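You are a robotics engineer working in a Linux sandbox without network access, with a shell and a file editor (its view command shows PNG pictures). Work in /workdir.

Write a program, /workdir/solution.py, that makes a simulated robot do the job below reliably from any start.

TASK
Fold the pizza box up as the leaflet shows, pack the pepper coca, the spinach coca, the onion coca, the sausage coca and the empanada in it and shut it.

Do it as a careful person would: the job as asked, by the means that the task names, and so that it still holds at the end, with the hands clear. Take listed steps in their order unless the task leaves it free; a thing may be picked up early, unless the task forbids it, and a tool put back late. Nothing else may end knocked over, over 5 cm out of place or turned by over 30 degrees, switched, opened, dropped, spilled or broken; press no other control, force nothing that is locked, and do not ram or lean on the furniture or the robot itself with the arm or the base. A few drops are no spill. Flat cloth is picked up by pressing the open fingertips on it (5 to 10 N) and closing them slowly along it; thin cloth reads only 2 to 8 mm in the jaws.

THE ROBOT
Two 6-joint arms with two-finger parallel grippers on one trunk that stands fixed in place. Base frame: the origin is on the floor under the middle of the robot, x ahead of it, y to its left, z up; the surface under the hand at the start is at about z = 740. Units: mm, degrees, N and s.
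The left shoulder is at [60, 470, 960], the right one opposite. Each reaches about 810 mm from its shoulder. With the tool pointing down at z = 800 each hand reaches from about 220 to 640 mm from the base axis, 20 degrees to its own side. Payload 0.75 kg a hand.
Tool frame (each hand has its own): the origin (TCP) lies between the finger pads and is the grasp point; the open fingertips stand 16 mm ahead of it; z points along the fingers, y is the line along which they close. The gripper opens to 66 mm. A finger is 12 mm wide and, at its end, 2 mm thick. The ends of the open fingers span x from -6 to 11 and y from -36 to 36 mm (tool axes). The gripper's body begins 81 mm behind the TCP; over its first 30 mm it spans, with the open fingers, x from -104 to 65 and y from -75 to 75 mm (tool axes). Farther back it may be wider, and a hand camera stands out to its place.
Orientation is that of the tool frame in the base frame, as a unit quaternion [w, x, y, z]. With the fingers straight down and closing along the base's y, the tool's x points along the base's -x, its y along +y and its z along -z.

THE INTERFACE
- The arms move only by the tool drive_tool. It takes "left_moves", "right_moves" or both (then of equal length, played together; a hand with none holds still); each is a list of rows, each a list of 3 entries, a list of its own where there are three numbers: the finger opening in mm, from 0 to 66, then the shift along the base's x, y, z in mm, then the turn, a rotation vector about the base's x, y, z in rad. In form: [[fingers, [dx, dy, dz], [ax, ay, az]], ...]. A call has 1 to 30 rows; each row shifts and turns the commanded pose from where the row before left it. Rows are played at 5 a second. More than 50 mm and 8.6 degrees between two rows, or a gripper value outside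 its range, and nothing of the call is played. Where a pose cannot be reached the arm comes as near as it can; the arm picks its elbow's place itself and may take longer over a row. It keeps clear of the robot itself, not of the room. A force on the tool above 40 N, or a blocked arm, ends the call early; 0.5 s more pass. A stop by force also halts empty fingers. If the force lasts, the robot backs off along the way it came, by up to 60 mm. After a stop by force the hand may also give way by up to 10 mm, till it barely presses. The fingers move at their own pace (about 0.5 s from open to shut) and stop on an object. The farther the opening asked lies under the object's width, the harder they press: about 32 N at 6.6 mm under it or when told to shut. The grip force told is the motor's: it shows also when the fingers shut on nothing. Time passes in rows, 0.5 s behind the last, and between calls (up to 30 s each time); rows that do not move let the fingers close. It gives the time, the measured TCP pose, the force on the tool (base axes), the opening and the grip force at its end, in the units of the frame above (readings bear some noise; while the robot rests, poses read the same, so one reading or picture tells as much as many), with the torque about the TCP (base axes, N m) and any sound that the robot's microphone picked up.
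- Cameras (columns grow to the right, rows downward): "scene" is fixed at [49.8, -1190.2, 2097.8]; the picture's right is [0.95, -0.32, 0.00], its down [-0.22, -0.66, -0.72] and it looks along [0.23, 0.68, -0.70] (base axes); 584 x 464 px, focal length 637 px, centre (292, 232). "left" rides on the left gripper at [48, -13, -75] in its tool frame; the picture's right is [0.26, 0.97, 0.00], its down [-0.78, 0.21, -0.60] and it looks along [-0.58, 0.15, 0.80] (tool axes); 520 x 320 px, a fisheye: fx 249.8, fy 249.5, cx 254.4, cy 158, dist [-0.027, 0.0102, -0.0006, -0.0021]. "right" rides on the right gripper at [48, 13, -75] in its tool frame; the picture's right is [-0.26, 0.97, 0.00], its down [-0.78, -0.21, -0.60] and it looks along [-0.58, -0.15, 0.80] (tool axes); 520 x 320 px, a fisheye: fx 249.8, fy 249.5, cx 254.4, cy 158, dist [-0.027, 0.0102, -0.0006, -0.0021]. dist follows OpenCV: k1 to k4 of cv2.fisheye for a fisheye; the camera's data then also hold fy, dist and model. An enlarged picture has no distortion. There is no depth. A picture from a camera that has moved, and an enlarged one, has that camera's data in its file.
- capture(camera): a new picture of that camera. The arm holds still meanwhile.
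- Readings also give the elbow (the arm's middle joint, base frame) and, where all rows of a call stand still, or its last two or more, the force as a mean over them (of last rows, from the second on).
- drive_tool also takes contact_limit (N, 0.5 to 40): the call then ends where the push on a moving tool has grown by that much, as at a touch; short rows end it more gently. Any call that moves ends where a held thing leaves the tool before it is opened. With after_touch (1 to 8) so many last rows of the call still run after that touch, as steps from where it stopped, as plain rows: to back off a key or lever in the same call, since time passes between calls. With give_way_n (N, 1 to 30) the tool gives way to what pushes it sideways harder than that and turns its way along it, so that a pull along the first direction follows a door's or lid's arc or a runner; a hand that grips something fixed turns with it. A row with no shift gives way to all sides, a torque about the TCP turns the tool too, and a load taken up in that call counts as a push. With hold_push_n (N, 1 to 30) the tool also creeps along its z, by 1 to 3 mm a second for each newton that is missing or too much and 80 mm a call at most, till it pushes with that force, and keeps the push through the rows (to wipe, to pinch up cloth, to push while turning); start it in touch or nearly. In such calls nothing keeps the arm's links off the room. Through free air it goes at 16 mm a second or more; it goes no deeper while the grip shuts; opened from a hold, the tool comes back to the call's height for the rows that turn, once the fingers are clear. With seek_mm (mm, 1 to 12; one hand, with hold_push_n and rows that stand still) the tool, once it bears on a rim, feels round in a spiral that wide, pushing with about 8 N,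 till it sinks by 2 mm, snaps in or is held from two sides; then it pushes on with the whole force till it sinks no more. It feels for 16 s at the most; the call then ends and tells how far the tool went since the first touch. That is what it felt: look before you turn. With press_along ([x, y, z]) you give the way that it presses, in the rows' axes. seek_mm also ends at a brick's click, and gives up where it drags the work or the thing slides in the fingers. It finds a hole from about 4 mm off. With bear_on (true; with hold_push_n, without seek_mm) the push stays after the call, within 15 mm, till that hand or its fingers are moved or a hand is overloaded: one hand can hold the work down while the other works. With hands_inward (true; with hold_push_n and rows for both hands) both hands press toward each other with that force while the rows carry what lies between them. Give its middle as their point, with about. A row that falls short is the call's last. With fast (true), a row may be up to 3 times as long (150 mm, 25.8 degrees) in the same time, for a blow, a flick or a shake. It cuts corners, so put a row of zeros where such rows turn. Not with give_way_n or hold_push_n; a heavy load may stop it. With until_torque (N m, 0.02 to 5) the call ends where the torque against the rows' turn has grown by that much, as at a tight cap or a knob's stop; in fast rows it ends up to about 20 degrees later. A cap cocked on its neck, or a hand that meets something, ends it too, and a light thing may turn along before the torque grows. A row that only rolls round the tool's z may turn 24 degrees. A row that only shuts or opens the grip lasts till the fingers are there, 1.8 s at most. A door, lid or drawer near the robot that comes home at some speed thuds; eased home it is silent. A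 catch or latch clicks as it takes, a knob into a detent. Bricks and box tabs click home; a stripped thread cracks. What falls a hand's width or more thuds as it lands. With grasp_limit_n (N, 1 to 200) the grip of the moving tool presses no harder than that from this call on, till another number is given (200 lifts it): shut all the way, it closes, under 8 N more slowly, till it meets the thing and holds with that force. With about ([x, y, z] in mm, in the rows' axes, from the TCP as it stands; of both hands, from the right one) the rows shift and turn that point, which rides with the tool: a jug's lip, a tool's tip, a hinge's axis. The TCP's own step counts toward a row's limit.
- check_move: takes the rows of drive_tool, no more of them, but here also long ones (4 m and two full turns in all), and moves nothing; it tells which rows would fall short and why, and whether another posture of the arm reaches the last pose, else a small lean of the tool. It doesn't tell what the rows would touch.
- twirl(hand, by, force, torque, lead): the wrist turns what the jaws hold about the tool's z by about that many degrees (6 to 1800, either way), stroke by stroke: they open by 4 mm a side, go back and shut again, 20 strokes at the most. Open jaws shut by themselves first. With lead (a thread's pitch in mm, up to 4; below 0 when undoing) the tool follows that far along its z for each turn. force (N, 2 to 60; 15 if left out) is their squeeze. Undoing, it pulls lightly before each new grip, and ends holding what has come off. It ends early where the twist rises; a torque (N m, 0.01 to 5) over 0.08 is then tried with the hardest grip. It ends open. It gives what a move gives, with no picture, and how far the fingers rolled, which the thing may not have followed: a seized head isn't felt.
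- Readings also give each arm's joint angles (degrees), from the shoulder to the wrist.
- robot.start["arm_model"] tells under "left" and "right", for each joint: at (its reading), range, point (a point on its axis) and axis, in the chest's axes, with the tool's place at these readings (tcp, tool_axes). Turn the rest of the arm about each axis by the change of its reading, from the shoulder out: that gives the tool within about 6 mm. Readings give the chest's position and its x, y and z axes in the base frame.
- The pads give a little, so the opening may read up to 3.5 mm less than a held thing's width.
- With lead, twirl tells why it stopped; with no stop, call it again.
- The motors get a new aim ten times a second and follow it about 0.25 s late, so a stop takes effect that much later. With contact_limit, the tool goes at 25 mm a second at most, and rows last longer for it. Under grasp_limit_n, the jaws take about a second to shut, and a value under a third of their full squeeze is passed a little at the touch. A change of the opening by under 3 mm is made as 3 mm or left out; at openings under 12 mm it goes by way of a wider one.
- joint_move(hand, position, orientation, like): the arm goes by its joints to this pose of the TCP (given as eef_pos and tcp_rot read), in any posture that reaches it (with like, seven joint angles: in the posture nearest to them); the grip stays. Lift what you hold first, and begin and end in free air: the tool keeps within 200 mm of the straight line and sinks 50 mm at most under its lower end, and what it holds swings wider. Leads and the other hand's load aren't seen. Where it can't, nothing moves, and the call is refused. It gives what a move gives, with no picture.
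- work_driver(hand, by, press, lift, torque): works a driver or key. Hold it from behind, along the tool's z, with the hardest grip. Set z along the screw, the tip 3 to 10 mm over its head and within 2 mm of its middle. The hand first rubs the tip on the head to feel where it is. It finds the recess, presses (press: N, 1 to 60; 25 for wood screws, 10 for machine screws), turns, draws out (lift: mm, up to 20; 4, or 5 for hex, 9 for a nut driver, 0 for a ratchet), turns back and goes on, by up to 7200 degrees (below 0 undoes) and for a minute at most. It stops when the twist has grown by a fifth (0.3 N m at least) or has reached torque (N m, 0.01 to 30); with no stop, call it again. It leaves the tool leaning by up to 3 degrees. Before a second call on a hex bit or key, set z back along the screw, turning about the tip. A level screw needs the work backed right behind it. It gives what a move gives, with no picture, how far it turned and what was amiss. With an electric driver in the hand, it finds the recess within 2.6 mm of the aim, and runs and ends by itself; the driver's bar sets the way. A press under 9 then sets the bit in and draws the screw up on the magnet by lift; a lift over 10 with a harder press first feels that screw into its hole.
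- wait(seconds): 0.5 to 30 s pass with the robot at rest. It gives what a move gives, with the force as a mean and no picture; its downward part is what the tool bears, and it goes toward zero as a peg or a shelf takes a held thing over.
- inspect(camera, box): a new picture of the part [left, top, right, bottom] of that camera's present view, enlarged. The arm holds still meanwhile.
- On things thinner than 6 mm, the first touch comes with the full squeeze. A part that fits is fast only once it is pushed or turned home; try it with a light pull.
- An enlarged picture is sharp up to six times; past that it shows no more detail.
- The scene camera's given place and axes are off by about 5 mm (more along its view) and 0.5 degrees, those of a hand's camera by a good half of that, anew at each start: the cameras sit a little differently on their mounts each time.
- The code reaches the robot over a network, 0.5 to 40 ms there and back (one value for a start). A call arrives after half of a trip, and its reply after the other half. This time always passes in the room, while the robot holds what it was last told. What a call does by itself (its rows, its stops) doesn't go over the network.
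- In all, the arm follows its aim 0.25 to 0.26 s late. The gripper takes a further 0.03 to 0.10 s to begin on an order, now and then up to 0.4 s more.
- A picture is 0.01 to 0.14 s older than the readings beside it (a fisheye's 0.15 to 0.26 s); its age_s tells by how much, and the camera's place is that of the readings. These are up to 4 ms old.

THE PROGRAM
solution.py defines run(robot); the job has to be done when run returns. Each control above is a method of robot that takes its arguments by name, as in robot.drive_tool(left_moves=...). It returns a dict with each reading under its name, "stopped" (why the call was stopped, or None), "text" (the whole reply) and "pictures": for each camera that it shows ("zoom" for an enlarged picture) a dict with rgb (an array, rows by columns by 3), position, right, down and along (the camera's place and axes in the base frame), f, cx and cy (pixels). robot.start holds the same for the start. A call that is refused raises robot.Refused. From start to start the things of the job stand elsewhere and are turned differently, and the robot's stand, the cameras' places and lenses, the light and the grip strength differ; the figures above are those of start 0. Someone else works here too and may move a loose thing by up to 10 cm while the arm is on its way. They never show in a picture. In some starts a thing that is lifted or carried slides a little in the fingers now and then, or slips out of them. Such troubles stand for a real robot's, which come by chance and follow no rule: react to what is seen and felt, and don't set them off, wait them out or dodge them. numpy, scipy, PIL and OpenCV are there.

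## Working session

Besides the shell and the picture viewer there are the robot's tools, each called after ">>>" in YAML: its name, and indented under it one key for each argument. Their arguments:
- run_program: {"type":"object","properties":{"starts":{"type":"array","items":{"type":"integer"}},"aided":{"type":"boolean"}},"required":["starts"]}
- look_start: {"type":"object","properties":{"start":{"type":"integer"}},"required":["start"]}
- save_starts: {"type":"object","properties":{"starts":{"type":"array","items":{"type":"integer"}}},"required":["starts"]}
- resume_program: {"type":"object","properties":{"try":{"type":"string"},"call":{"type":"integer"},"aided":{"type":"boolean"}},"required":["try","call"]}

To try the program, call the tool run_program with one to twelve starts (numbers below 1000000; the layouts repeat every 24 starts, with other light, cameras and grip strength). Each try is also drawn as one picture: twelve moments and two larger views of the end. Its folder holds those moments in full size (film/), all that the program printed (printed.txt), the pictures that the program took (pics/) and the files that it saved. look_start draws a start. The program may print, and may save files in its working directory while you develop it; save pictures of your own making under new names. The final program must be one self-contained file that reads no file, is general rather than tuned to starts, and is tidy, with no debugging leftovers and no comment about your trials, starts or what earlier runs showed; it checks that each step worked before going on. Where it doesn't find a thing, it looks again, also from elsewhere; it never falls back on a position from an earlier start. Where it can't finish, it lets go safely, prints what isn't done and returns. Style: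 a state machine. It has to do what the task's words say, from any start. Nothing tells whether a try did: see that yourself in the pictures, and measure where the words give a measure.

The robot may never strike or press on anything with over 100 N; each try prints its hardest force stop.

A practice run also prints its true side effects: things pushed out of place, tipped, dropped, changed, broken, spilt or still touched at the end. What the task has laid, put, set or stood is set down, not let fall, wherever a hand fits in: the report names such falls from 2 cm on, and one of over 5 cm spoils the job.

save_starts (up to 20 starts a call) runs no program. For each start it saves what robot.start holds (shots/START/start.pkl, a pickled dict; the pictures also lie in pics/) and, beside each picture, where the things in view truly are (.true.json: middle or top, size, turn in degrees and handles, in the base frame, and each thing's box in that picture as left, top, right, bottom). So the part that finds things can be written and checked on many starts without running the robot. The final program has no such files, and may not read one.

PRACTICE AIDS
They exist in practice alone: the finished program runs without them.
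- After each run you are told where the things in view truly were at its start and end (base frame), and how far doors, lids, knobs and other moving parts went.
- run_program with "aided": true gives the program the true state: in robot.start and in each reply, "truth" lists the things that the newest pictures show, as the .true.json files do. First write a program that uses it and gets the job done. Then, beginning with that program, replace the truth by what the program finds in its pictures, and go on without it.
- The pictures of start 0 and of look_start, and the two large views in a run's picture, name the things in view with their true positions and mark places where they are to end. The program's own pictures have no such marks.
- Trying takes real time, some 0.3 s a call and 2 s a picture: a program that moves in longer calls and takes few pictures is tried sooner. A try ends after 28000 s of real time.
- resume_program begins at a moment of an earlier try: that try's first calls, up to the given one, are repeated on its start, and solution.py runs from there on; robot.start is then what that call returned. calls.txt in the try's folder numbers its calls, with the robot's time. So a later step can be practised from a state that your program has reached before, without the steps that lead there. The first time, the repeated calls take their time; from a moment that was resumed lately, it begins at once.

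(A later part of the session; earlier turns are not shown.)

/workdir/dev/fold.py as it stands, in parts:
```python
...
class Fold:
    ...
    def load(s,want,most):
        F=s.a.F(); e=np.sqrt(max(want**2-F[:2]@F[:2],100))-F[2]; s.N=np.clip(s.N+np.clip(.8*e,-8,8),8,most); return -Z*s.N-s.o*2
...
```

```bash
cd /workdir/dev; for f in front lid e35 shut e39 e32 e31 e30 e29 e28 e27 e26 e25; do echo "### $f"; cat $f.py; done; cat ../p.sh
```

```text
### front
def side_holder(g,H,work,lift=0,v=50):
    b=boxpose(g.e.x[24:]); tree=cKDTree(np.concatenate([clouds(g.a[other(H)],[w[:3]]) for w in work])); best=[]
    for su in(1,-1):
        for flip in(1,-1):
            for ln in(0,-10,-20):
                T=mul(b,side_grip(g,su,v,flip,ln*np.sign(v))); k=margin(g.a[H],[T,(T[0]+Z*lift,T[1])]); c=tree.query(clouds(g.a[H],[(*T,0)]))[0].min()
                best.append((min(k,1)+min(c-30,30)/15+ln/60-min(ang(g,('right' if su>0 else 'left')+' side',85),90)/2,len(best),T,su,(su,flip,ln,round(k,1),round(c))))
    _,_,T,su,info=max(best); print('holder',info); return T,su
def front(g,h):
    H=other(h); g.truebox(); a=g.a[h]; e=lambda t:np.array([-np.cos(rad(t)),np.sin(rad(t))])
    def tool(vz,t,w,f,F=None,k=1):
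        R=frame(lean(Y,t),Y*f); return (*mul(boxpose(g.e.x[24:]),(tipto([0,vz[0]-91.5,vz[1]],R,k*f*w/2),R)),w,F)
    def tip(fw,top,r): return [0,1.5]+51.2*e(fw)+6.5*e(fw+min(top*.6,90))+r*e(fw+top)+2*e(fw+top-90)
    def under(vz,f): return tool(vz,35,60,f,k=-1)
    def up(f): return [under([0,1.5]+r*e(th),f) for th,r in ((12,90),(25,86),(40,84),(55,84),(70,84),(85,84),(70,84),(55,84),(42,84),(45,125))]
    def one(fw,top,f,N=0): return tool(tip(fw,top,40),36,60,f,-N*g.B@np.r_[0,e(fw+top-90)])
    def two(top,t,f,N=0,sq=0,r=40,push=2):
        I=tip(90,top,r); p,R,w,F=tool(I,t,(I[0]+1.5)/np.cos(rad(t)),f,-N*Z+g.V*push); return p,R,max(w-sq,0),F
    def ways(f): return [[one(30,0,f),one(45,0,f),one(60,0,f),one(75,3,f),one(88,8,f,2)],[one(90,25,f,3),one(90,42,f,3)],[one(90,55,f,4),two(70,33,f,3)],
        [two(85,25,f,4),two(100,15,f,4)],[two(112,8,f,4),two(124,3,f,4,1)],[two(136,0,f,3,2,42),two(148,0,f,3,2,44)],[two(158,0,f,1,3,45,0)]]
    m,f=max((margin(a,up(f)+sum(ways(f),[]),True),f) for f in(1,-1)); W=ways(f); print('roll',m)
    T,su=side_holder(g,H,[W[2][-1],W[4][-1],W[-1][-1]],45); s0=ang(g,('right' if su>0 else 'left')+' side',85)
    g.fly(h,*under((-125,70),f)[:3]); g.mv(h,under((-120,14),f),free=True); g.mv(h,under((-118,4),f),step=6)
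    pinch(g,H,T); g.mv(H,(T[0]+Z*45,),step=12); g.ang(f"lifted IW z {g.T['inner wall']['centre'][2]}")
    g.mv(h,under((-93,4),f),step=8); g.mv(H,T,(None,None,None,-Z*8),(*turned(T,g.W(su*101.5,0,1.5),-su*g.V,92-s0),None,-Z*14),step=12); g.ang('under'); g.truebox()
    g.mv(h,*up(f)[:6],step=12); g.ang('raised'); g.mv(h,*up(f)[6:],step=15); g.ang('back'); g.truebox(); W=ways(f)
    p,R=W[0][0][:2]; g.mv(h,(p-g.V*25+Z*60,R,60),(p-g.V*25,),free=True)
    for k,part in enumerate(W):
        g.mv(h,*part,step=12,late=k>1); g.ang(f"{a.miss()} w{g.r[h+'_width']:.0f} G{g.r[h+'_grip_force']:.0f} F{a.F()}")
    for push,lift in ((0,0),(0,0),(-4,0),(-4,3),(-8,3),(-8,6),(-12,6)):
        w=g.r[h+'_width']; p,R,_,_=tool((-1.5,10),0,w,f,k=-1); g.mv(h,(p,R,0,g.V*push+Z*lift),(None,),(None,),step=5); g.ang(f"sq {a.miss()} w{g.r[h+'_width']:.1f} F{a.F()}")
        if g.r[h+'_width']<10: break
    g.mv(h,(None,None,None,[0,0,0]))
    g.mv(h,(None,None,50),(None,),(None,)); g.ang('open'); g.mv(h,(a.aim()[0]+Z*80,),free=True); unpinch(g,H); park(g,*SH); g.zoom(g.W(0,-60,30),300); g.ang()
### lid
def here(g): g.truebox(); return boxpose(g.e.x[24:]),angles(g)
def front_grip(g,h,u=0):
    b,A=here(g); C=[on(b,{'front wall':90},'front wall',(u,-91.5-26),(np.sin(rad(ln)),np.cos(rad(ln))),f,z=3.2) for f in(1,-1) for ln in(0,15,-15)]
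    return max(C,key=lambda T:min(margin(g.a[h],[T]),2)+T[1][2,2]*-10)
def top_press(g,h):
    g.truebox(); P=g.W(0,-87,55); R=natural(h,P,8); T=tipto(P,R); g.fly(h,T+Z*60,R,0); g.mv(h,(T+Z*8,),free=True); g.mv(h,(T,),(None,None,None,-Z*10),step=4); g.ang('top 10')
    for N in (20,30): g.mv(h,(None,None,None,-Z*N),(None,)); g.ang(f'top {N} {g.a[h].F()}')
    release(g,h,80); g.ang('released')
def carry2(g,h,goal):
    T=front_grip(g,h); b=boxpose(g.e.x[24:]); T0=mul(inv(b),T); pinch(g,h,T); g.mv(h,(T[0]+Z*3,),mul(boxpose(goal,3),T0),mul(boxpose(goal),T0),step=12,turn=3); g.ang('carried'); unpinch(g,h)
def raise_lid(g,h):
    H=other(h); a=g.a[h]; T=front_grip(g,H); b,A=here(g)
    def tool(v,z,t,f): R=frame(lean(-Y,t),Y*f); return (*mul(b,(tipto([0,v,z],R,f*33),R)),66)
    def held(bw,f,fl=None): return (*on(b,{'back wall':bw,'lid flap':max(0,28-bw) if fl is None else fl},'lid flap',(0,332),(0,-1),f),0)
    m,f=max((margin(a,[tool(364,4,50,f)]+[held(x,f) for x in(14,30,60,90)],True),f) for f in(1,-1)); k=np.sign(tool(364,4,50,f)[1][:,1]@held(14,1)[1][:,1]); print('raise',m)
    g.fly(h,*tool(366,70,50,f)); g.mv(h,tool(366,14,50,f),free=True); g.mv(h,tool(366,5,50,f),step=6)
    pinch(g,H,T); g.mv(H,turned(T,g.W(0,-93,0),g.U,14),step=8,turn=3); g.ang(f"tilted flap z {g.T['lid flap']['centre'][2]}")
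    g.mv(h,tool(335,12,55,f),held(13,k)[:2],step=10); g.ang('near'); g.mv(h,(None,None,0),(None,)); g.ang(f"w{g.r[h+'_width']}")
    g.mv(H,T,(None,None,None,-Z*10),step=8,turn=3); g.ang('down')
    for part in ((20,30,40,50),(60,70,80,90)): g.mv(h,*[held(x,k) for x in part],step=25); g.ang(f'{a.miss()} {a.F()}')
    g.mv(h,*[held(x,k) for x in(80,70,60,50,42)],step=25); unpinch(g,h); g.ang('let go')
def twist(g,h,name,uv,dirs,goal,rest,also=lambda e:{},hold=0):
    b,A=here(g); a=g.a[h]; e0=A[name]; best=[]
    def at(e,d,f,back=0): return on(b,{**A,**also(e),name:e},name,np.array(uv)-back*np.array(d),d,f)
    for i,d in enumerate(dirs):
        for f in(1,-1):
            E=np.linspace(e0,goal,7); m,why=margin(a,[at(e,d,f) for e in E],True)
            c=min(gap(card_cloud(b,{**A,**also(e),name:e},(name,)),hand_cloud(h,at(e,d,f),3)) for e in E[3:]); best.append((min(m,1)+min(c,6)/3-i/10,i,f,(why,round(m,1),round(c))))
    _,i,f,info=max(best); d=dirs[i]; txt=f'{name} {i} {info}'
    g.fly(h,*at(e0,d,f,70),36); g.mv(h,at(e0,d,f,35),free=True,step=20); g.mv(h,at(e0,d,f),step=10); g.mv(h,(None,None,0),(None,),grasp_limit_n=200)
    for e1 in (50,100,goal):
        g.mv(h,*[at(e,d,f) for e in np.linspace(e0,e1,6)[1:]],turn=8); e0=e1; txt+=f" |{e1} {ang(g,name):.0f} w{g.r[h+'_width']:.0f} m{np.linalg.norm(a.miss()):.0f}"
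    if hold: g.note(g.robot.wait(seconds=hold)); g.n+=1
    g.mv(h,*[at(e,d,f) for e in np.linspace(goal,rest,8)[1:]],turn=8); g.mv(h,(None,None,26),(None,),at(rest,d,f,70),free=True); g.ang(txt)
def wing(g,h,su,goal=155):
    twist(g,h,('right' if su>0 else 'left')+' lid wing',(su*128,276),[(-su*np.sin(rad(t)),-np.cos(rad(t))) for t in(0,15,30,40)],goal,.63*goal-10)
def flap(g,h,goal=120):
    A=angles(g); twist(g,h,'lid flap',(0,335),[(np.sin(rad(t)),-np.cos(rad(t))) for t in(0,20,-20,40,-40)],goal,.63*goal-10,lambda e:{'back wall':A['back wall']-(A['back wall']-22)*np.clip((e-60)/50,0,1)})
### e35
HOME=np.array([372,74,181.])
def rebite(g,name,goal):
    b,A=refresh(g); f,m=fold(g,name,say=True); f.bite(A[name],goal,first=True,hold=10); release(g,f.h,50); park(g,f.h); refresh(g)
def hold_top(g,H,N=8):
    P0=g.W(0,-89,54); R=pick_R(g.a[H],[P0],[frame(lean(g.V,t),g.U*f) for t in(35,40,45) for f in(1,-1)]); T=tipto(P0,R)
    g.fly(H,T+Z*70,R,0); g.mv(H,(T+Z*8,),free=True); g.mv(H,(T,),(None,None,None,-Z*N),step=4)
def close(g,h):
    b,A=refresh(g); a=g.a[h]; H=other(h); hold_top(g,H); b0=A['back wall']
    P=[lid_at(b,b0,0,160,30)]+[lid_at(b,x,0,r) for x,r in zip(np.linspace(b0,90,6),(160,160,150,130,100,80))]+[lid_at(b,90,L,80+L/5) for L in(10,20,30,40,50,60,70,80,86,92)]
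    R=pick_R(a,P,[frame(lean(-g.V,t),g.U)@rv(Z*rad(r)) for t in(55,60,65) for r in(0,180)])
    g.fly(h,tipto(P[0]+g.V*50,R),R,0); g.mv(h,(tipto(P[0],R),),free=True)
    for i,j in ((1,7),(7,10),(10,12),(12,14),(14,15),(15,16),(16,17)):
        g.mv(h,*[(tipto(P[k],R),None,None,-g.V*1.5-Z*(k>10)*2) for k in range(i,j)],step=15); refresh(g); g.ang(f'{a.miss()} {a.F()}')
    g.mv(h,(None,None,None,-Z*8),(None,)); refresh(g); g.ang('8N')
def free(g):
    release(g,'left',60); refresh(g); g.ang('H off')
    a=g.R; g.mv('right',(None,None,None,[0,0,0]),(a.aim()[0]+Z*12,),free=True,step=4); refresh(g); g.ang('12 up'); g.mv('right',(a.aim()[0]+Z*30,),free=True,step=8); refresh(g); g.ang('42 up'); release(g,'right'); park(g,*SH); refresh(g)
def raise_by_wing(g,h,su=-1):
    b,A=refresh(g); a=g.a[h]; n=('right' if su>0 else 'left')+' lid wing'; hold_base(g,other(h),(0,10),20)
    def held(bw,f,back=0):
        p,R=on(b,{'back wall':bw,n:A[n]},n,(su*(122+back),250),(-su,0),f); R1=rv(g.U*rad(-bw*.9))@R; return tipto(p+R@[2.5,0,16],R1),R1
    m,f=max((margin(a,[held(x,f) for x in range(0,51,10)],True),f) for f in(1,-1)); print('raise',m)
    if m[0]<0: raise Abort()
    g.fly(h,*held(0,f,70),36); g.mv(h,held(0,f,30),free=True); g.mv(h,held(0,f),step=10); g.mv(h,(None,None,0),(None,))
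    for part in ((10,20,30),(40,50)): g.mv(h,*[held(x,f) for x in part],step=25); refresh(g); g.ang(f'{a.miss()} {a.F()}')
    g.note(g.robot.wait(seconds=30)); g.n+=1
    g.mv(h,*[held(x,f) for x in(40,30,20)],step=25); unpinch(g,h,40); release(g,other(h)); park(g,*SH); refresh(g)
def main(g,robot):
    g.mute=('front',' top','inner',' ear'); g.stages(('flap2',0),('raised',lambda:raise_by_wing(g,'right')),('shut',lambda:close(g,'right')),('free',lambda:free(g)))
    print(' '*700)
RESUME=('074_start21','flap2')
### shut
def refresh(g): g.zoom(g.W(0,100,80),620); return here(g)
def pick_R(a,P,Rs):
    "the orientation that is most comfortable along these fingertip places"
    M=[margin(a,[(tipto(p,R),R) for p in P],True) for R in Rs]; i=int(np.argmax([min(m[0],1.5)-k/20 for k,m in enumerate(M)])); print('pick',i,round(M[i][0],1),M[i][1]); return Rs[i]
def hold_base(g,h,uv,N=15):
    P=g.W(*uv,3); d=unit(outward(h,P)+g.V*.5); R=pick_R(g.a[h],[P,P+Z*90],[frame(lean(d,t),np.cross(Z,d))@rv(Z*rad(r)) for t in(25,15,8,35,50) for r in(0,90,-90)]); T=tipto(P,R)
    g.fly(h,T+Z*110,R,0); g.mv(h,(T+Z*25,),free=True,step=45); g.mv(h,(T+Z*6,),step=10,free=True); g.mv(h,(T,),(None,None,None,-Z*N),step=4)
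def raise_by_flap(g,h):
    b,A=refresh(g); a=g.a[h]; f0=A['lid flap']; hold_base(g,other(h),(0,30),20)
    def held(bw,f,back=0,less=0): return on(b,{'back wall':bw,'lid flap':f0-max(0,bw-25)*.75},'lid flap',(0,337+back),(0,-1),f)
    m,f=max((margin(a,[held(x,f) for x in range(0,71,10)],True),f) for f in(1,-1)); print('raise',m)
    g.fly(h,*held(0,f,70),36); g.mv(h,held(0,f,30),free=True); g.mv(h,held(0,f),step=10); g.mv(h,(None,None,0),(None,))
    for part in ((10,20,30,40),(50,60,70)): g.mv(h,*[held(x,f) for x in part],step=25); refresh(g); g.ang(f'{a.miss()} {a.F()}')
    g.note(g.robot.wait(seconds=30)); g.n+=1
    g.mv(h,*[held(x,f) for x in(60,50,40,30,22)],step=25); unpinch(g,h,40); release(g,other(h)); park(g,*SH); refresh(g)
def lid_at(b,bw,L,r,off=1.5): p,R=mul(b,panel({'back wall':bw,'lid':L},'lid')); return p+R@[0,142.7+r,-off]
def swing(g,h):
    b,A=refresh(g); a=g.a[h]; H=other(h); pinch(g,H,front_grip(g,H)); g.mv(H,(None,None,None,-Z*6)); b0=A['back wall']
    P=[lid_at(b,b0,0,160,30)]+[lid_at(b,x,0,r) for x,r in zip(np.linspace(b0,90,6),(160,160,150,130,100,80))]+[lid_at(b,90,L,80+L/5) for L in(10,20,30,40,50,56)]
    R=pick_R(a,P,[frame(lean(-g.V,t),g.U)@rv(Z*rad(r)) for t in(55,60,65) for r in(0,180,90,-90)])
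    g.fly(h,tipto(P[0]+g.V*50,R),R,0); g.mv(h,(tipto(P[0],R),),free=True)
    for part in (P[1:7],P[7:10],P[10:]): g.mv(h,*[(tipto(p,R),None,None,-g.V*1.5) for p in part],step=15); refresh(g); g.ang(f'{a.miss()} {a.F()}')
    p,R=g.a[H].aim(); g.mv(H,(None,None,30,[0,0,0]),(None,),(p+Z*25,),(p+Z*30-g.V*80,),free=True); refresh(g)
def tuck(g,h):
    b,A=refresh(g); a=g.a[h]; H=other(h)
    def V(lam,lf,t,f,w=40,up=0,F=None):
        p,R=mul(b,panel({'back wall':88,'lid':92-lam,'lid flap':lf},'lid flap')); R1=frame(lean(g.V,t),g.V*f); return tipto(p+R@[0,315.6+22,-1.5]+Z*up,R1,-f*w/2),R1,w,F
    m,t,f=max((min(margin(a,[V(l,65,t,f) for l in(40,10)]),1.5)-abs(t-20)/20,t,f) for t in(10,15,20,25,30) for f in(1,-1)); print('tuck',m,t,f)
    lam=180-A['back wall']-A['lid']; g.mv(h,(a.aim()[0]+Z*130,),free=True); g.fly(h,*V(lam,45,t,f,60,50)[:3]); g.mv(h,V(lam,45,t,f,60,10),free=True); g.mv(h,V(25,50,t,f,55),V(17,55,t,f,50),step=8); refresh(g); g.ang('H on')
    p,R=g.a[H].aim(); B=tipto(g.W(0,93,25),R); g.mv(H,(p+g.V*40+Z*20,None,None,[0,0,0]),(B+g.V*40+Z*50,),(B+g.V*20,),free=True); g.mv(H,(B,None,None,-g.V*2),step=6); refresh(g); g.ang('backstop')
    for lam,lf,F in ((17,85,2),(17,112,5),(13,108,5),(9.5,104,5)):
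        g.mv(h,V(lam,lf,t,f,38,0,g.V*F),(None,),step=5); refresh(g); g.ang(f'{a.miss()} {a.F()}')
    g.mv(h,V(9.5,80,t,f,50,0,[0,0,0]),(None,)); g.mv(h,(a.aim()[0]+Z*60,),free=True); refresh(g); g.ang('off')
    P=g.W(0,-68,54); R=natural(h,P,5); T=tipto(P,R); g.fly(h,T+Z*70,R,0); g.mv(h,(T,),(None,None,None,-Z*10),step=6); g.ang('pressed'); release(g,h); g.mv(H,(B+g.V*40+Z*20,None,None,[0,0,0]),free=True); park(g,*SH); refresh(g); g.ang('free')
    for k in range(2): g.note(g.robot.wait(seconds=30)); g.n+=1; refresh(g); g.ang('later')
### e39
def hold_top(g,H,N=8):
    P0=g.W(0,-89,54); R=pick_R(g.a[H],[P0],[frame(lean(g.V,t),g.U*f) for t in(45,50) for f in(1,-1) if frame(lean(g.V,t),g.U*f)[2,0]<0]); T=tipto(P0,R,x=7.7)
    g.fly(H,T+Z*70,R,45); g.mv(H,(T+Z*8,),free=True); g.mv(H,(T,),(None,None,None,-Z*N),step=4)
def close(g,h):
    b,A=refresh(g); a=g.a[h]; H=other(h); hold_top(g,H); b0=A['back wall']
    P=[lid_at(b,b0,0,160,30)]+[lid_at(b,x,0,r) for x,r in zip(np.linspace(b0,90,6),(160,160,150,130,100,80))]+[lid_at(b,90,L,80+L/5) for L in(10,20,30,40,50,58)]
    R=pick_R(a,P,[frame(lean(-g.V,t),g.U*f) for t in(55,60,65) for f in(1,-1) if frame(lean(-g.V,t),g.U*f)[2,0]<0])
    g.fly(h,tipto(P[0]+g.V*50,R),R,45); g.mv(h,(tipto(P[0],R),),free=True)
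    for i,j in ((1,7),(7,10),(10,13)):
        g.mv(h,*[(tipto(P[k],R),None,None,-g.V*1.5-Z*(k>10)) for k in range(i,j)],step=15); refresh(g); g.ang(f'{a.miss()} {a.F()}')
def flap_at(b,L,f,d,off=1.5): p,R=mul(b,panel({'back wall':89,'lid':L,'lid flap':f},'lid flap')); return p+R@[0,315.6+d,-off]
def take(g,H):
    b,A=refresh(g); a=g.a[H]; L,f0=A['lid'],A['lid flap']; R=frame(lean(g.V,12),g.V*np.sign(g.V[1])); g.m['R']=R; g.m['f0']=f0
    at=lambda L,f,off=1.5:tipto(flap_at(b,L,f,23,off),R,33); p=a.aim()[0]; print(margin(a,[(at(L,f0,30),R),(at(80,100),R)],True))
    g.mv(H,(None,None,None,[0,0,0]),(p+Z*15-g.V*10,),(p+Z*25-g.V*55,),(at(L,f0,30)-g.V*85+Z*20,None,66),(at(L,f0,30)+Z*20,R),(at(L,f0,20),),free=True); refresh(g); g.ang('off')
    g.mv(H,(at(L,f0),),(at(max(L+4,66),f0+5),None,None,-Z),step=5); refresh(g); g.ang(f'on {a.miss()}')
    h=other(H); P=g.a[h]; p,R2=P.aim(); B=tipto(g.W(0,93,42),R2,x=-2.6); g.mv(h,(p+Z*30+g.V*10,None,None,[0,0,0]),(B+g.V*40+Z*70,),(B+g.V*25,),free=True); b,A=refresh(g); g.ang('P off')
    B=tipto(g.W(0,94,42),R2,x=-2.6); g.mv(h,(B+g.V*6,),free=True); g.mv(h,(B,),step=3); refresh(g); g.ang(f'backstop {P.miss()}')
def rel(g,H):
    b,A=here(g); p,R=g.a[H].pose(); T=inv(mul(b,panel(A,'lid flap'))); return T[1]@(p+R@[2.5,33,16])+T[0]-[0,315.6,0]
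def tuck2(g,H):
    b,A=refresh(g); a=g.a[H]; h=other(H); P=g.a[h]; R=g.m['R']; f0=g.m['f0']; at=lambda L,f:tipto(flap_at(b,L,f,23),R,33)
    for L,f in ((70,66),(70,72),(71,78),(71,84),(72,90),(72,95),(72,100),(72,104),(75,104),(78,104),(80,103)):
        N=(f-f0)*.08; g.go(**{H:[(at(L,f),None,None,g.V*N-Z*2)],h:[(None,None,None,-g.V*N)]},step=5); g.ang(f'{L} {f} {a.miss()} {P.miss()} {rel(g,H)}')
        if ang(g,'lid')<55: raise Abort()
    p=a.aim()[0]; g.go(**{H:[(None,None,None,[0,0,0]),(p-g.V*15+Z*5,),(p-g.V*15+Z*60,)],h:[(None,None,None,[0,0,0])]},step=10); refresh(g); g.ang('let go')
    T=tipto(g.W(0,-66,54),R,33); g.mv(H,(T+Z*55,),free=True); g.mv(H,(T,None,None,-Z*3),(None,None,None,-Z*10),step=6); refresh(g); g.ang('pressed'); g.note(g.robot.wait(seconds=30)); g.n+=1
    release(g,H); g.mv(h,(P.aim()[0]+g.V*40+Z*30,),free=True); park(g,*SH); refresh(g); g.ang('free')
    for k in range(2): g.note(g.robot.wait(seconds=30)); g.n+=1; refresh(g); g.ang('later')
def main(g,robot):
    g.mute=('front',' top','inner',' ear','wing','side'); g.stages(('down',0),('take',lambda:take(g,'left')),('tuck',lambda:tuck2(g,'left')))
    print(' '*700)
RESUME=('076_start21','down')
### e32
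def main(g,robot):
    g.mute=('front',' top','inner')
    g.stages(('ears2',0),('park',lambda:(g.mv('right',(g.R.aim()[0]+[-20,-30,15],),(g.R.aim()[0]+[-60,-90,70],),free=True),park(g,*SH),park(g,*SH))),('raised',lambda:raise_by_flap(g,'right')),('swing',lambda:swing(g,'right')),('tuck',lambda:tuck(g,'left')))
    print(' '*700)
RESUME=('068_start21','ears2')
### e31
HOME=np.array([382,70,180.])
def tfold(g,name,goal,enough):
    g.truebox(); f,m=fold(g,name,say=True); a=f.run(goal,enough); park(g,f.h)
def main(g,robot):
    g.mute=(' ear','side','wall')
    g.stages(('moved',0),('moved2',lambda:(carry2(g,'left',HOME),park(g,'left'))),
      ('wing1',lambda:tfold(g,'left lid wing',168,84)),('wing2',lambda:tfold(g,'right lid wing',168,84)),('flap',lambda:tfold(g,'lid flap',110,45)),('pic',lambda:g.zoom(g.W(0,100,50),450)))
    print(' '*700)
RESUME=('063_start21','moved')
### e30
def main(g,robot):
    g.mute=(' ear','side')
    g.stages(('front',0),('top',lambda:top_press(g,'left')),('moved',lambda:carry2(g,'left',(365,70,180))),('lid',lambda:raise_lid(g,'right')),
      ('wing1',lambda:wing(g,'right',1)),('wing2',lambda:wing(g,'right',-1)),('flap',lambda:flap(g,'right')),('park',lambda:(unpinch(g,'left'),park(g,*SH),g.zoom(g.W(0,100,50),450))))
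    print(' '*700)
RESUME=('062_start21','front')
### e29
def main(g,robot):
    g.mute=('back ear',)
    g.stages(('fix',0),('front',lambda:front(g,'left')))
    print(' '*700)
RESUME=('060_start21','fix')
### e28
def main(g,robot):
    def fix():
        g.truebox(); work=[(*ear_path(g,1,-1,ear_plan(g,'left',1,-1,55,155)[1])(e),30) for e in(50,100,150)]
        hold(g,'right',(0,140),work,20); ear(g,'left',1,-1,165,16); park(g,'left'); release(g,'right',100); park(g,'right')
    g.mute=('back ear',)
    g.stages(('bears',0),('fix',fix),('front',lambda:front(g,'left')))
    print(' '*700)
RESUME=('059_start21','bears')
### e27
def main(g,robot):
    HOME[:]=(372,10,180)
    def more(name):
        g.truebox(); k,m=fold(g,name); print(name,k.h,k.lean0,round(m,1)); a=g.T[name]['now']
        for i in range(2):
            a=k.bite(a,156,first=i==0,hold=30)
            if a>88.5: break
        release(g,k.h,50); park(g,k.h)
    g.stages(('near',0),('carry',lambda:carry(g,HOME)),('near2',lambda:more('right side')),('far2',lambda:more('left side')),('carry2',lambda:carry(g,(362,12,180))),
      ('fears',lambda:ears(g,'left',-1,158,18)),('bears',lambda:ears(g,'right',1,168,13)),('front',lambda:front(g,'left')))
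    print(' '*700)
RESUME=('051_start21','near')
### e26
def main(g,robot):
    g.mute=('back ear',)
    g.stages(('front',0),('roll',lambda:roll(g,'left')))
    print(' '*700)
RESUME=('054_start21','front')
### e25
def main(g,robot):
    def side(name):
        g.truebox(); k,m=fold(g,name); print(name,k.h,k.lean0,round(m,1)); k.run(152,78); park(g,k.h)
    g.stages(('place',0),('far',lambda:side('left side')),('near',lambda:side('right side')))
    print(' '*700)
RESUME=('034_start21','place')
R=$(ls -d /workdir/runs/* | tail -${2:-1}); for r in $R; do grep -v '^ *$' $r/printed.txt | sed 's/  */ /g;s/\[ /[/g' | cut -c1-170 | tail -${1:-60}; done
```

View /workdir/start0/pics/000_scene.png

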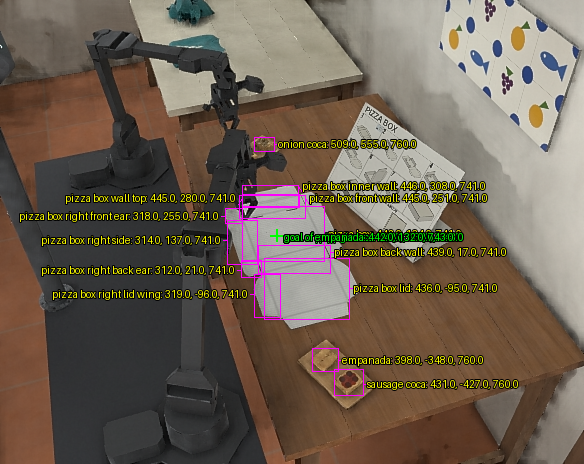

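```bash
cd /workdir; cat > /tmp/a.py <<'E'
import pickle,glob,numpy as np,cv2
ims=[]
for r in ('050','051','059','064','073','074'):
    f=glob.glob(f'runs/{r}*/log.pkl')[0]; L,P=pickle.load(open(f,'rb'))
    P=[p for p in P if p[0]!='scene']
    print(r,len(P),[p[0][0] for p in P], {t['tilt'] for l in L for t in (l[0].get('truth') or []) if t['name']=='pizza box'})
    ims+= [p[1]['rgb'] for p in P[-1:]]
ims=ims[:6]
cv2.imwrite('view/m.png',np.vstack([np.hstack(ims[i:i+3]) for i in (0,3)])[...,::-1])
for r in ('075','076','079'):
    L,P=pickle.load(open(glob.glob(f'runs/{r}*/log.pkl')[0],'rb')); print(r,sorted({t['tilt'] for l in L for t in (l[0].get('truth') or []) if t['name']=='pizza box'}))
print([t for t in L[-1][0]['truth']][:3]); print(P[-1][1].keys() if P else '')
E
python3 /tmp/a.py; cat dev/top.py dev/lay.py
```

```text
050 2 ['r', 'l'] {0}
051 2 ['r', 'l'] {0}
059 2 ['l', 'r'] {0, 10}
064 3 ['r', 'r', 'r'] {0}
073 4 ['l', 'l', 'l', 'l'] {0}
074 1 ['r'] {0}
075 [0, 2, 3]
076 [0, 1]
079 [0]
[{'name': 'pizza box', 'centre': [368.0, 75.0, 741.0], 'size': [203.0, 183.0, 3.0], 'yaw': -179.0, 'tilt': 0, 'foot_top_z': [740.0, 743.0]}, {'name': 'spinach coca', 'centre': [473.0, 357.0, 760.0], 'size': [56.0, 46.0, 20.0], 'yaw': -76.0, 'tilt': 0, 'foot_top_z': [750.0, 770.0]}, {'name': 'sausage coca', 'centre': [445.0, -457.0, 760.0], 'size': [56.0, 46.0, 20.0], 'yaw': 99.0, 'tilt': 0, 'foot_top_z': [750.0, 770.0]}]

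import pickle,sys,numpy as np,cv2
def top(p,ext=(100,900,-800,800),res=4,z=740):
    xs=np.arange(ext[1],ext[0],-res); ys=np.arange(ext[3],ext[2],-res); P=np.stack([*np.meshgrid(xs,ys,indexing='ij'),np.full((len(xs),len(ys)),z)],-1)-p['position']
    d=P@p['along']; u=p['f']*(P@p['right'])/d+p['cx']-.5; v=p['f']*(P@p['down'])/d+p['cy']-.5
    return cv2.remap(p['rgb'][...,::-1].copy(),u.astype('f4'),v.astype('f4'),cv2.INTER_LINEAR)
ims=[]
for s in map(int,sys.argv[1:]):
    p=pickle.load(open(f'/workdir/shots/{s}/start.pkl','rb'))['pictures']['scene']; im=top(p)
    for x in (200,600): cv2.line(im,(0,(900-x)//4),(400,(900-x)//4),(0,255,0),1)
    cv2.putText(im,str(s),(2,12),0,.5,(0,255,255)); ims.append(im)
cv2.imwrite('/workdir/view/m.png',np.vstack([np.hstack(ims[k:k+4]) for k in range(0,len(ims),4)]))
import sys,json; sys.path.insert(0,'/workdir/dev')
from vis0 import *
ims=[]; sc=.2
def P(a): a=np.atleast_2d(a); return np.round(np.c_[(700-a[:,1]),(850-a[:,0])]*sc*16).astype(np.int32)
def rect(t,size=None):
    s=np.array(size or t['size'][:2])/2; return np.array([[1,1],[1,-1],[-1,-1],[-1,1]])*s@rv([0,0,np.radians(t['yaw'])])[:2,:2].T+t['centre'][:2]
for st in range(24):
    T={}
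    for c in ('scene','left','right'):
        for t in json.load(open(f'/workdir/shots/{st}/pics/000_{c}.true.json'))['things']: T[t['name']]=t
    im=np.full((150,280,3),255,np.uint8); b=T['pizza box']
    cv2.polylines(im,[P(outline()@rv([0,0,np.radians(b['yaw'])])[:2,:2].T+b['centre'][:2])],True,(0,0,0),1,cv2.LINE_AA,4)
    for names,L in ((('pepper coca','spinach coca','onion coca'),265),(('sausage coca','empanada'),180)):
        F=[T[n] for n in names if n in T]
        for t in F: cv2.fillPoly(im,[P(rect(t))],(0,0,200),cv2.LINE_AA,4)
        if len(F)==len(names):
            d=np.subtract(F[-1]['centre'],F[0]['centre']); cv2.polylines(im,[P(rect({'centre':np.mean([t['centre'] for t in F],0),'yaw':np.degrees(np.arctan2(d[1],d[0]))},[L,100]))],True,(0,120,200),1,cv2.LINE_AA,4)
    for n,t in T.items():
        if 'leaflet' in n: cv2.polylines(im,[P(rect(t))],True,(200,0,0),1,cv2.LINE_AA,4)
    for y in (470,-470): cv2.circle(im,tuple(P([60,y])[0]),int(590*sc*16),(0,200,0),1,cv2.LINE_AA,4)
    cv2.polylines(im,[P([[170,700],[170,-700]])],False,(128,128,128),1,8,4); cv2.putText(im,str(st),(2,12),0,.45,(0,0,0)); im[-1]=0; im[:,-1]=0; ims.append(im)
cv2.imwrite('/workdir/view/c.png',np.vstack([np.hstack(ims[k:k+4]) for k in range(0,24,4)]))
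```

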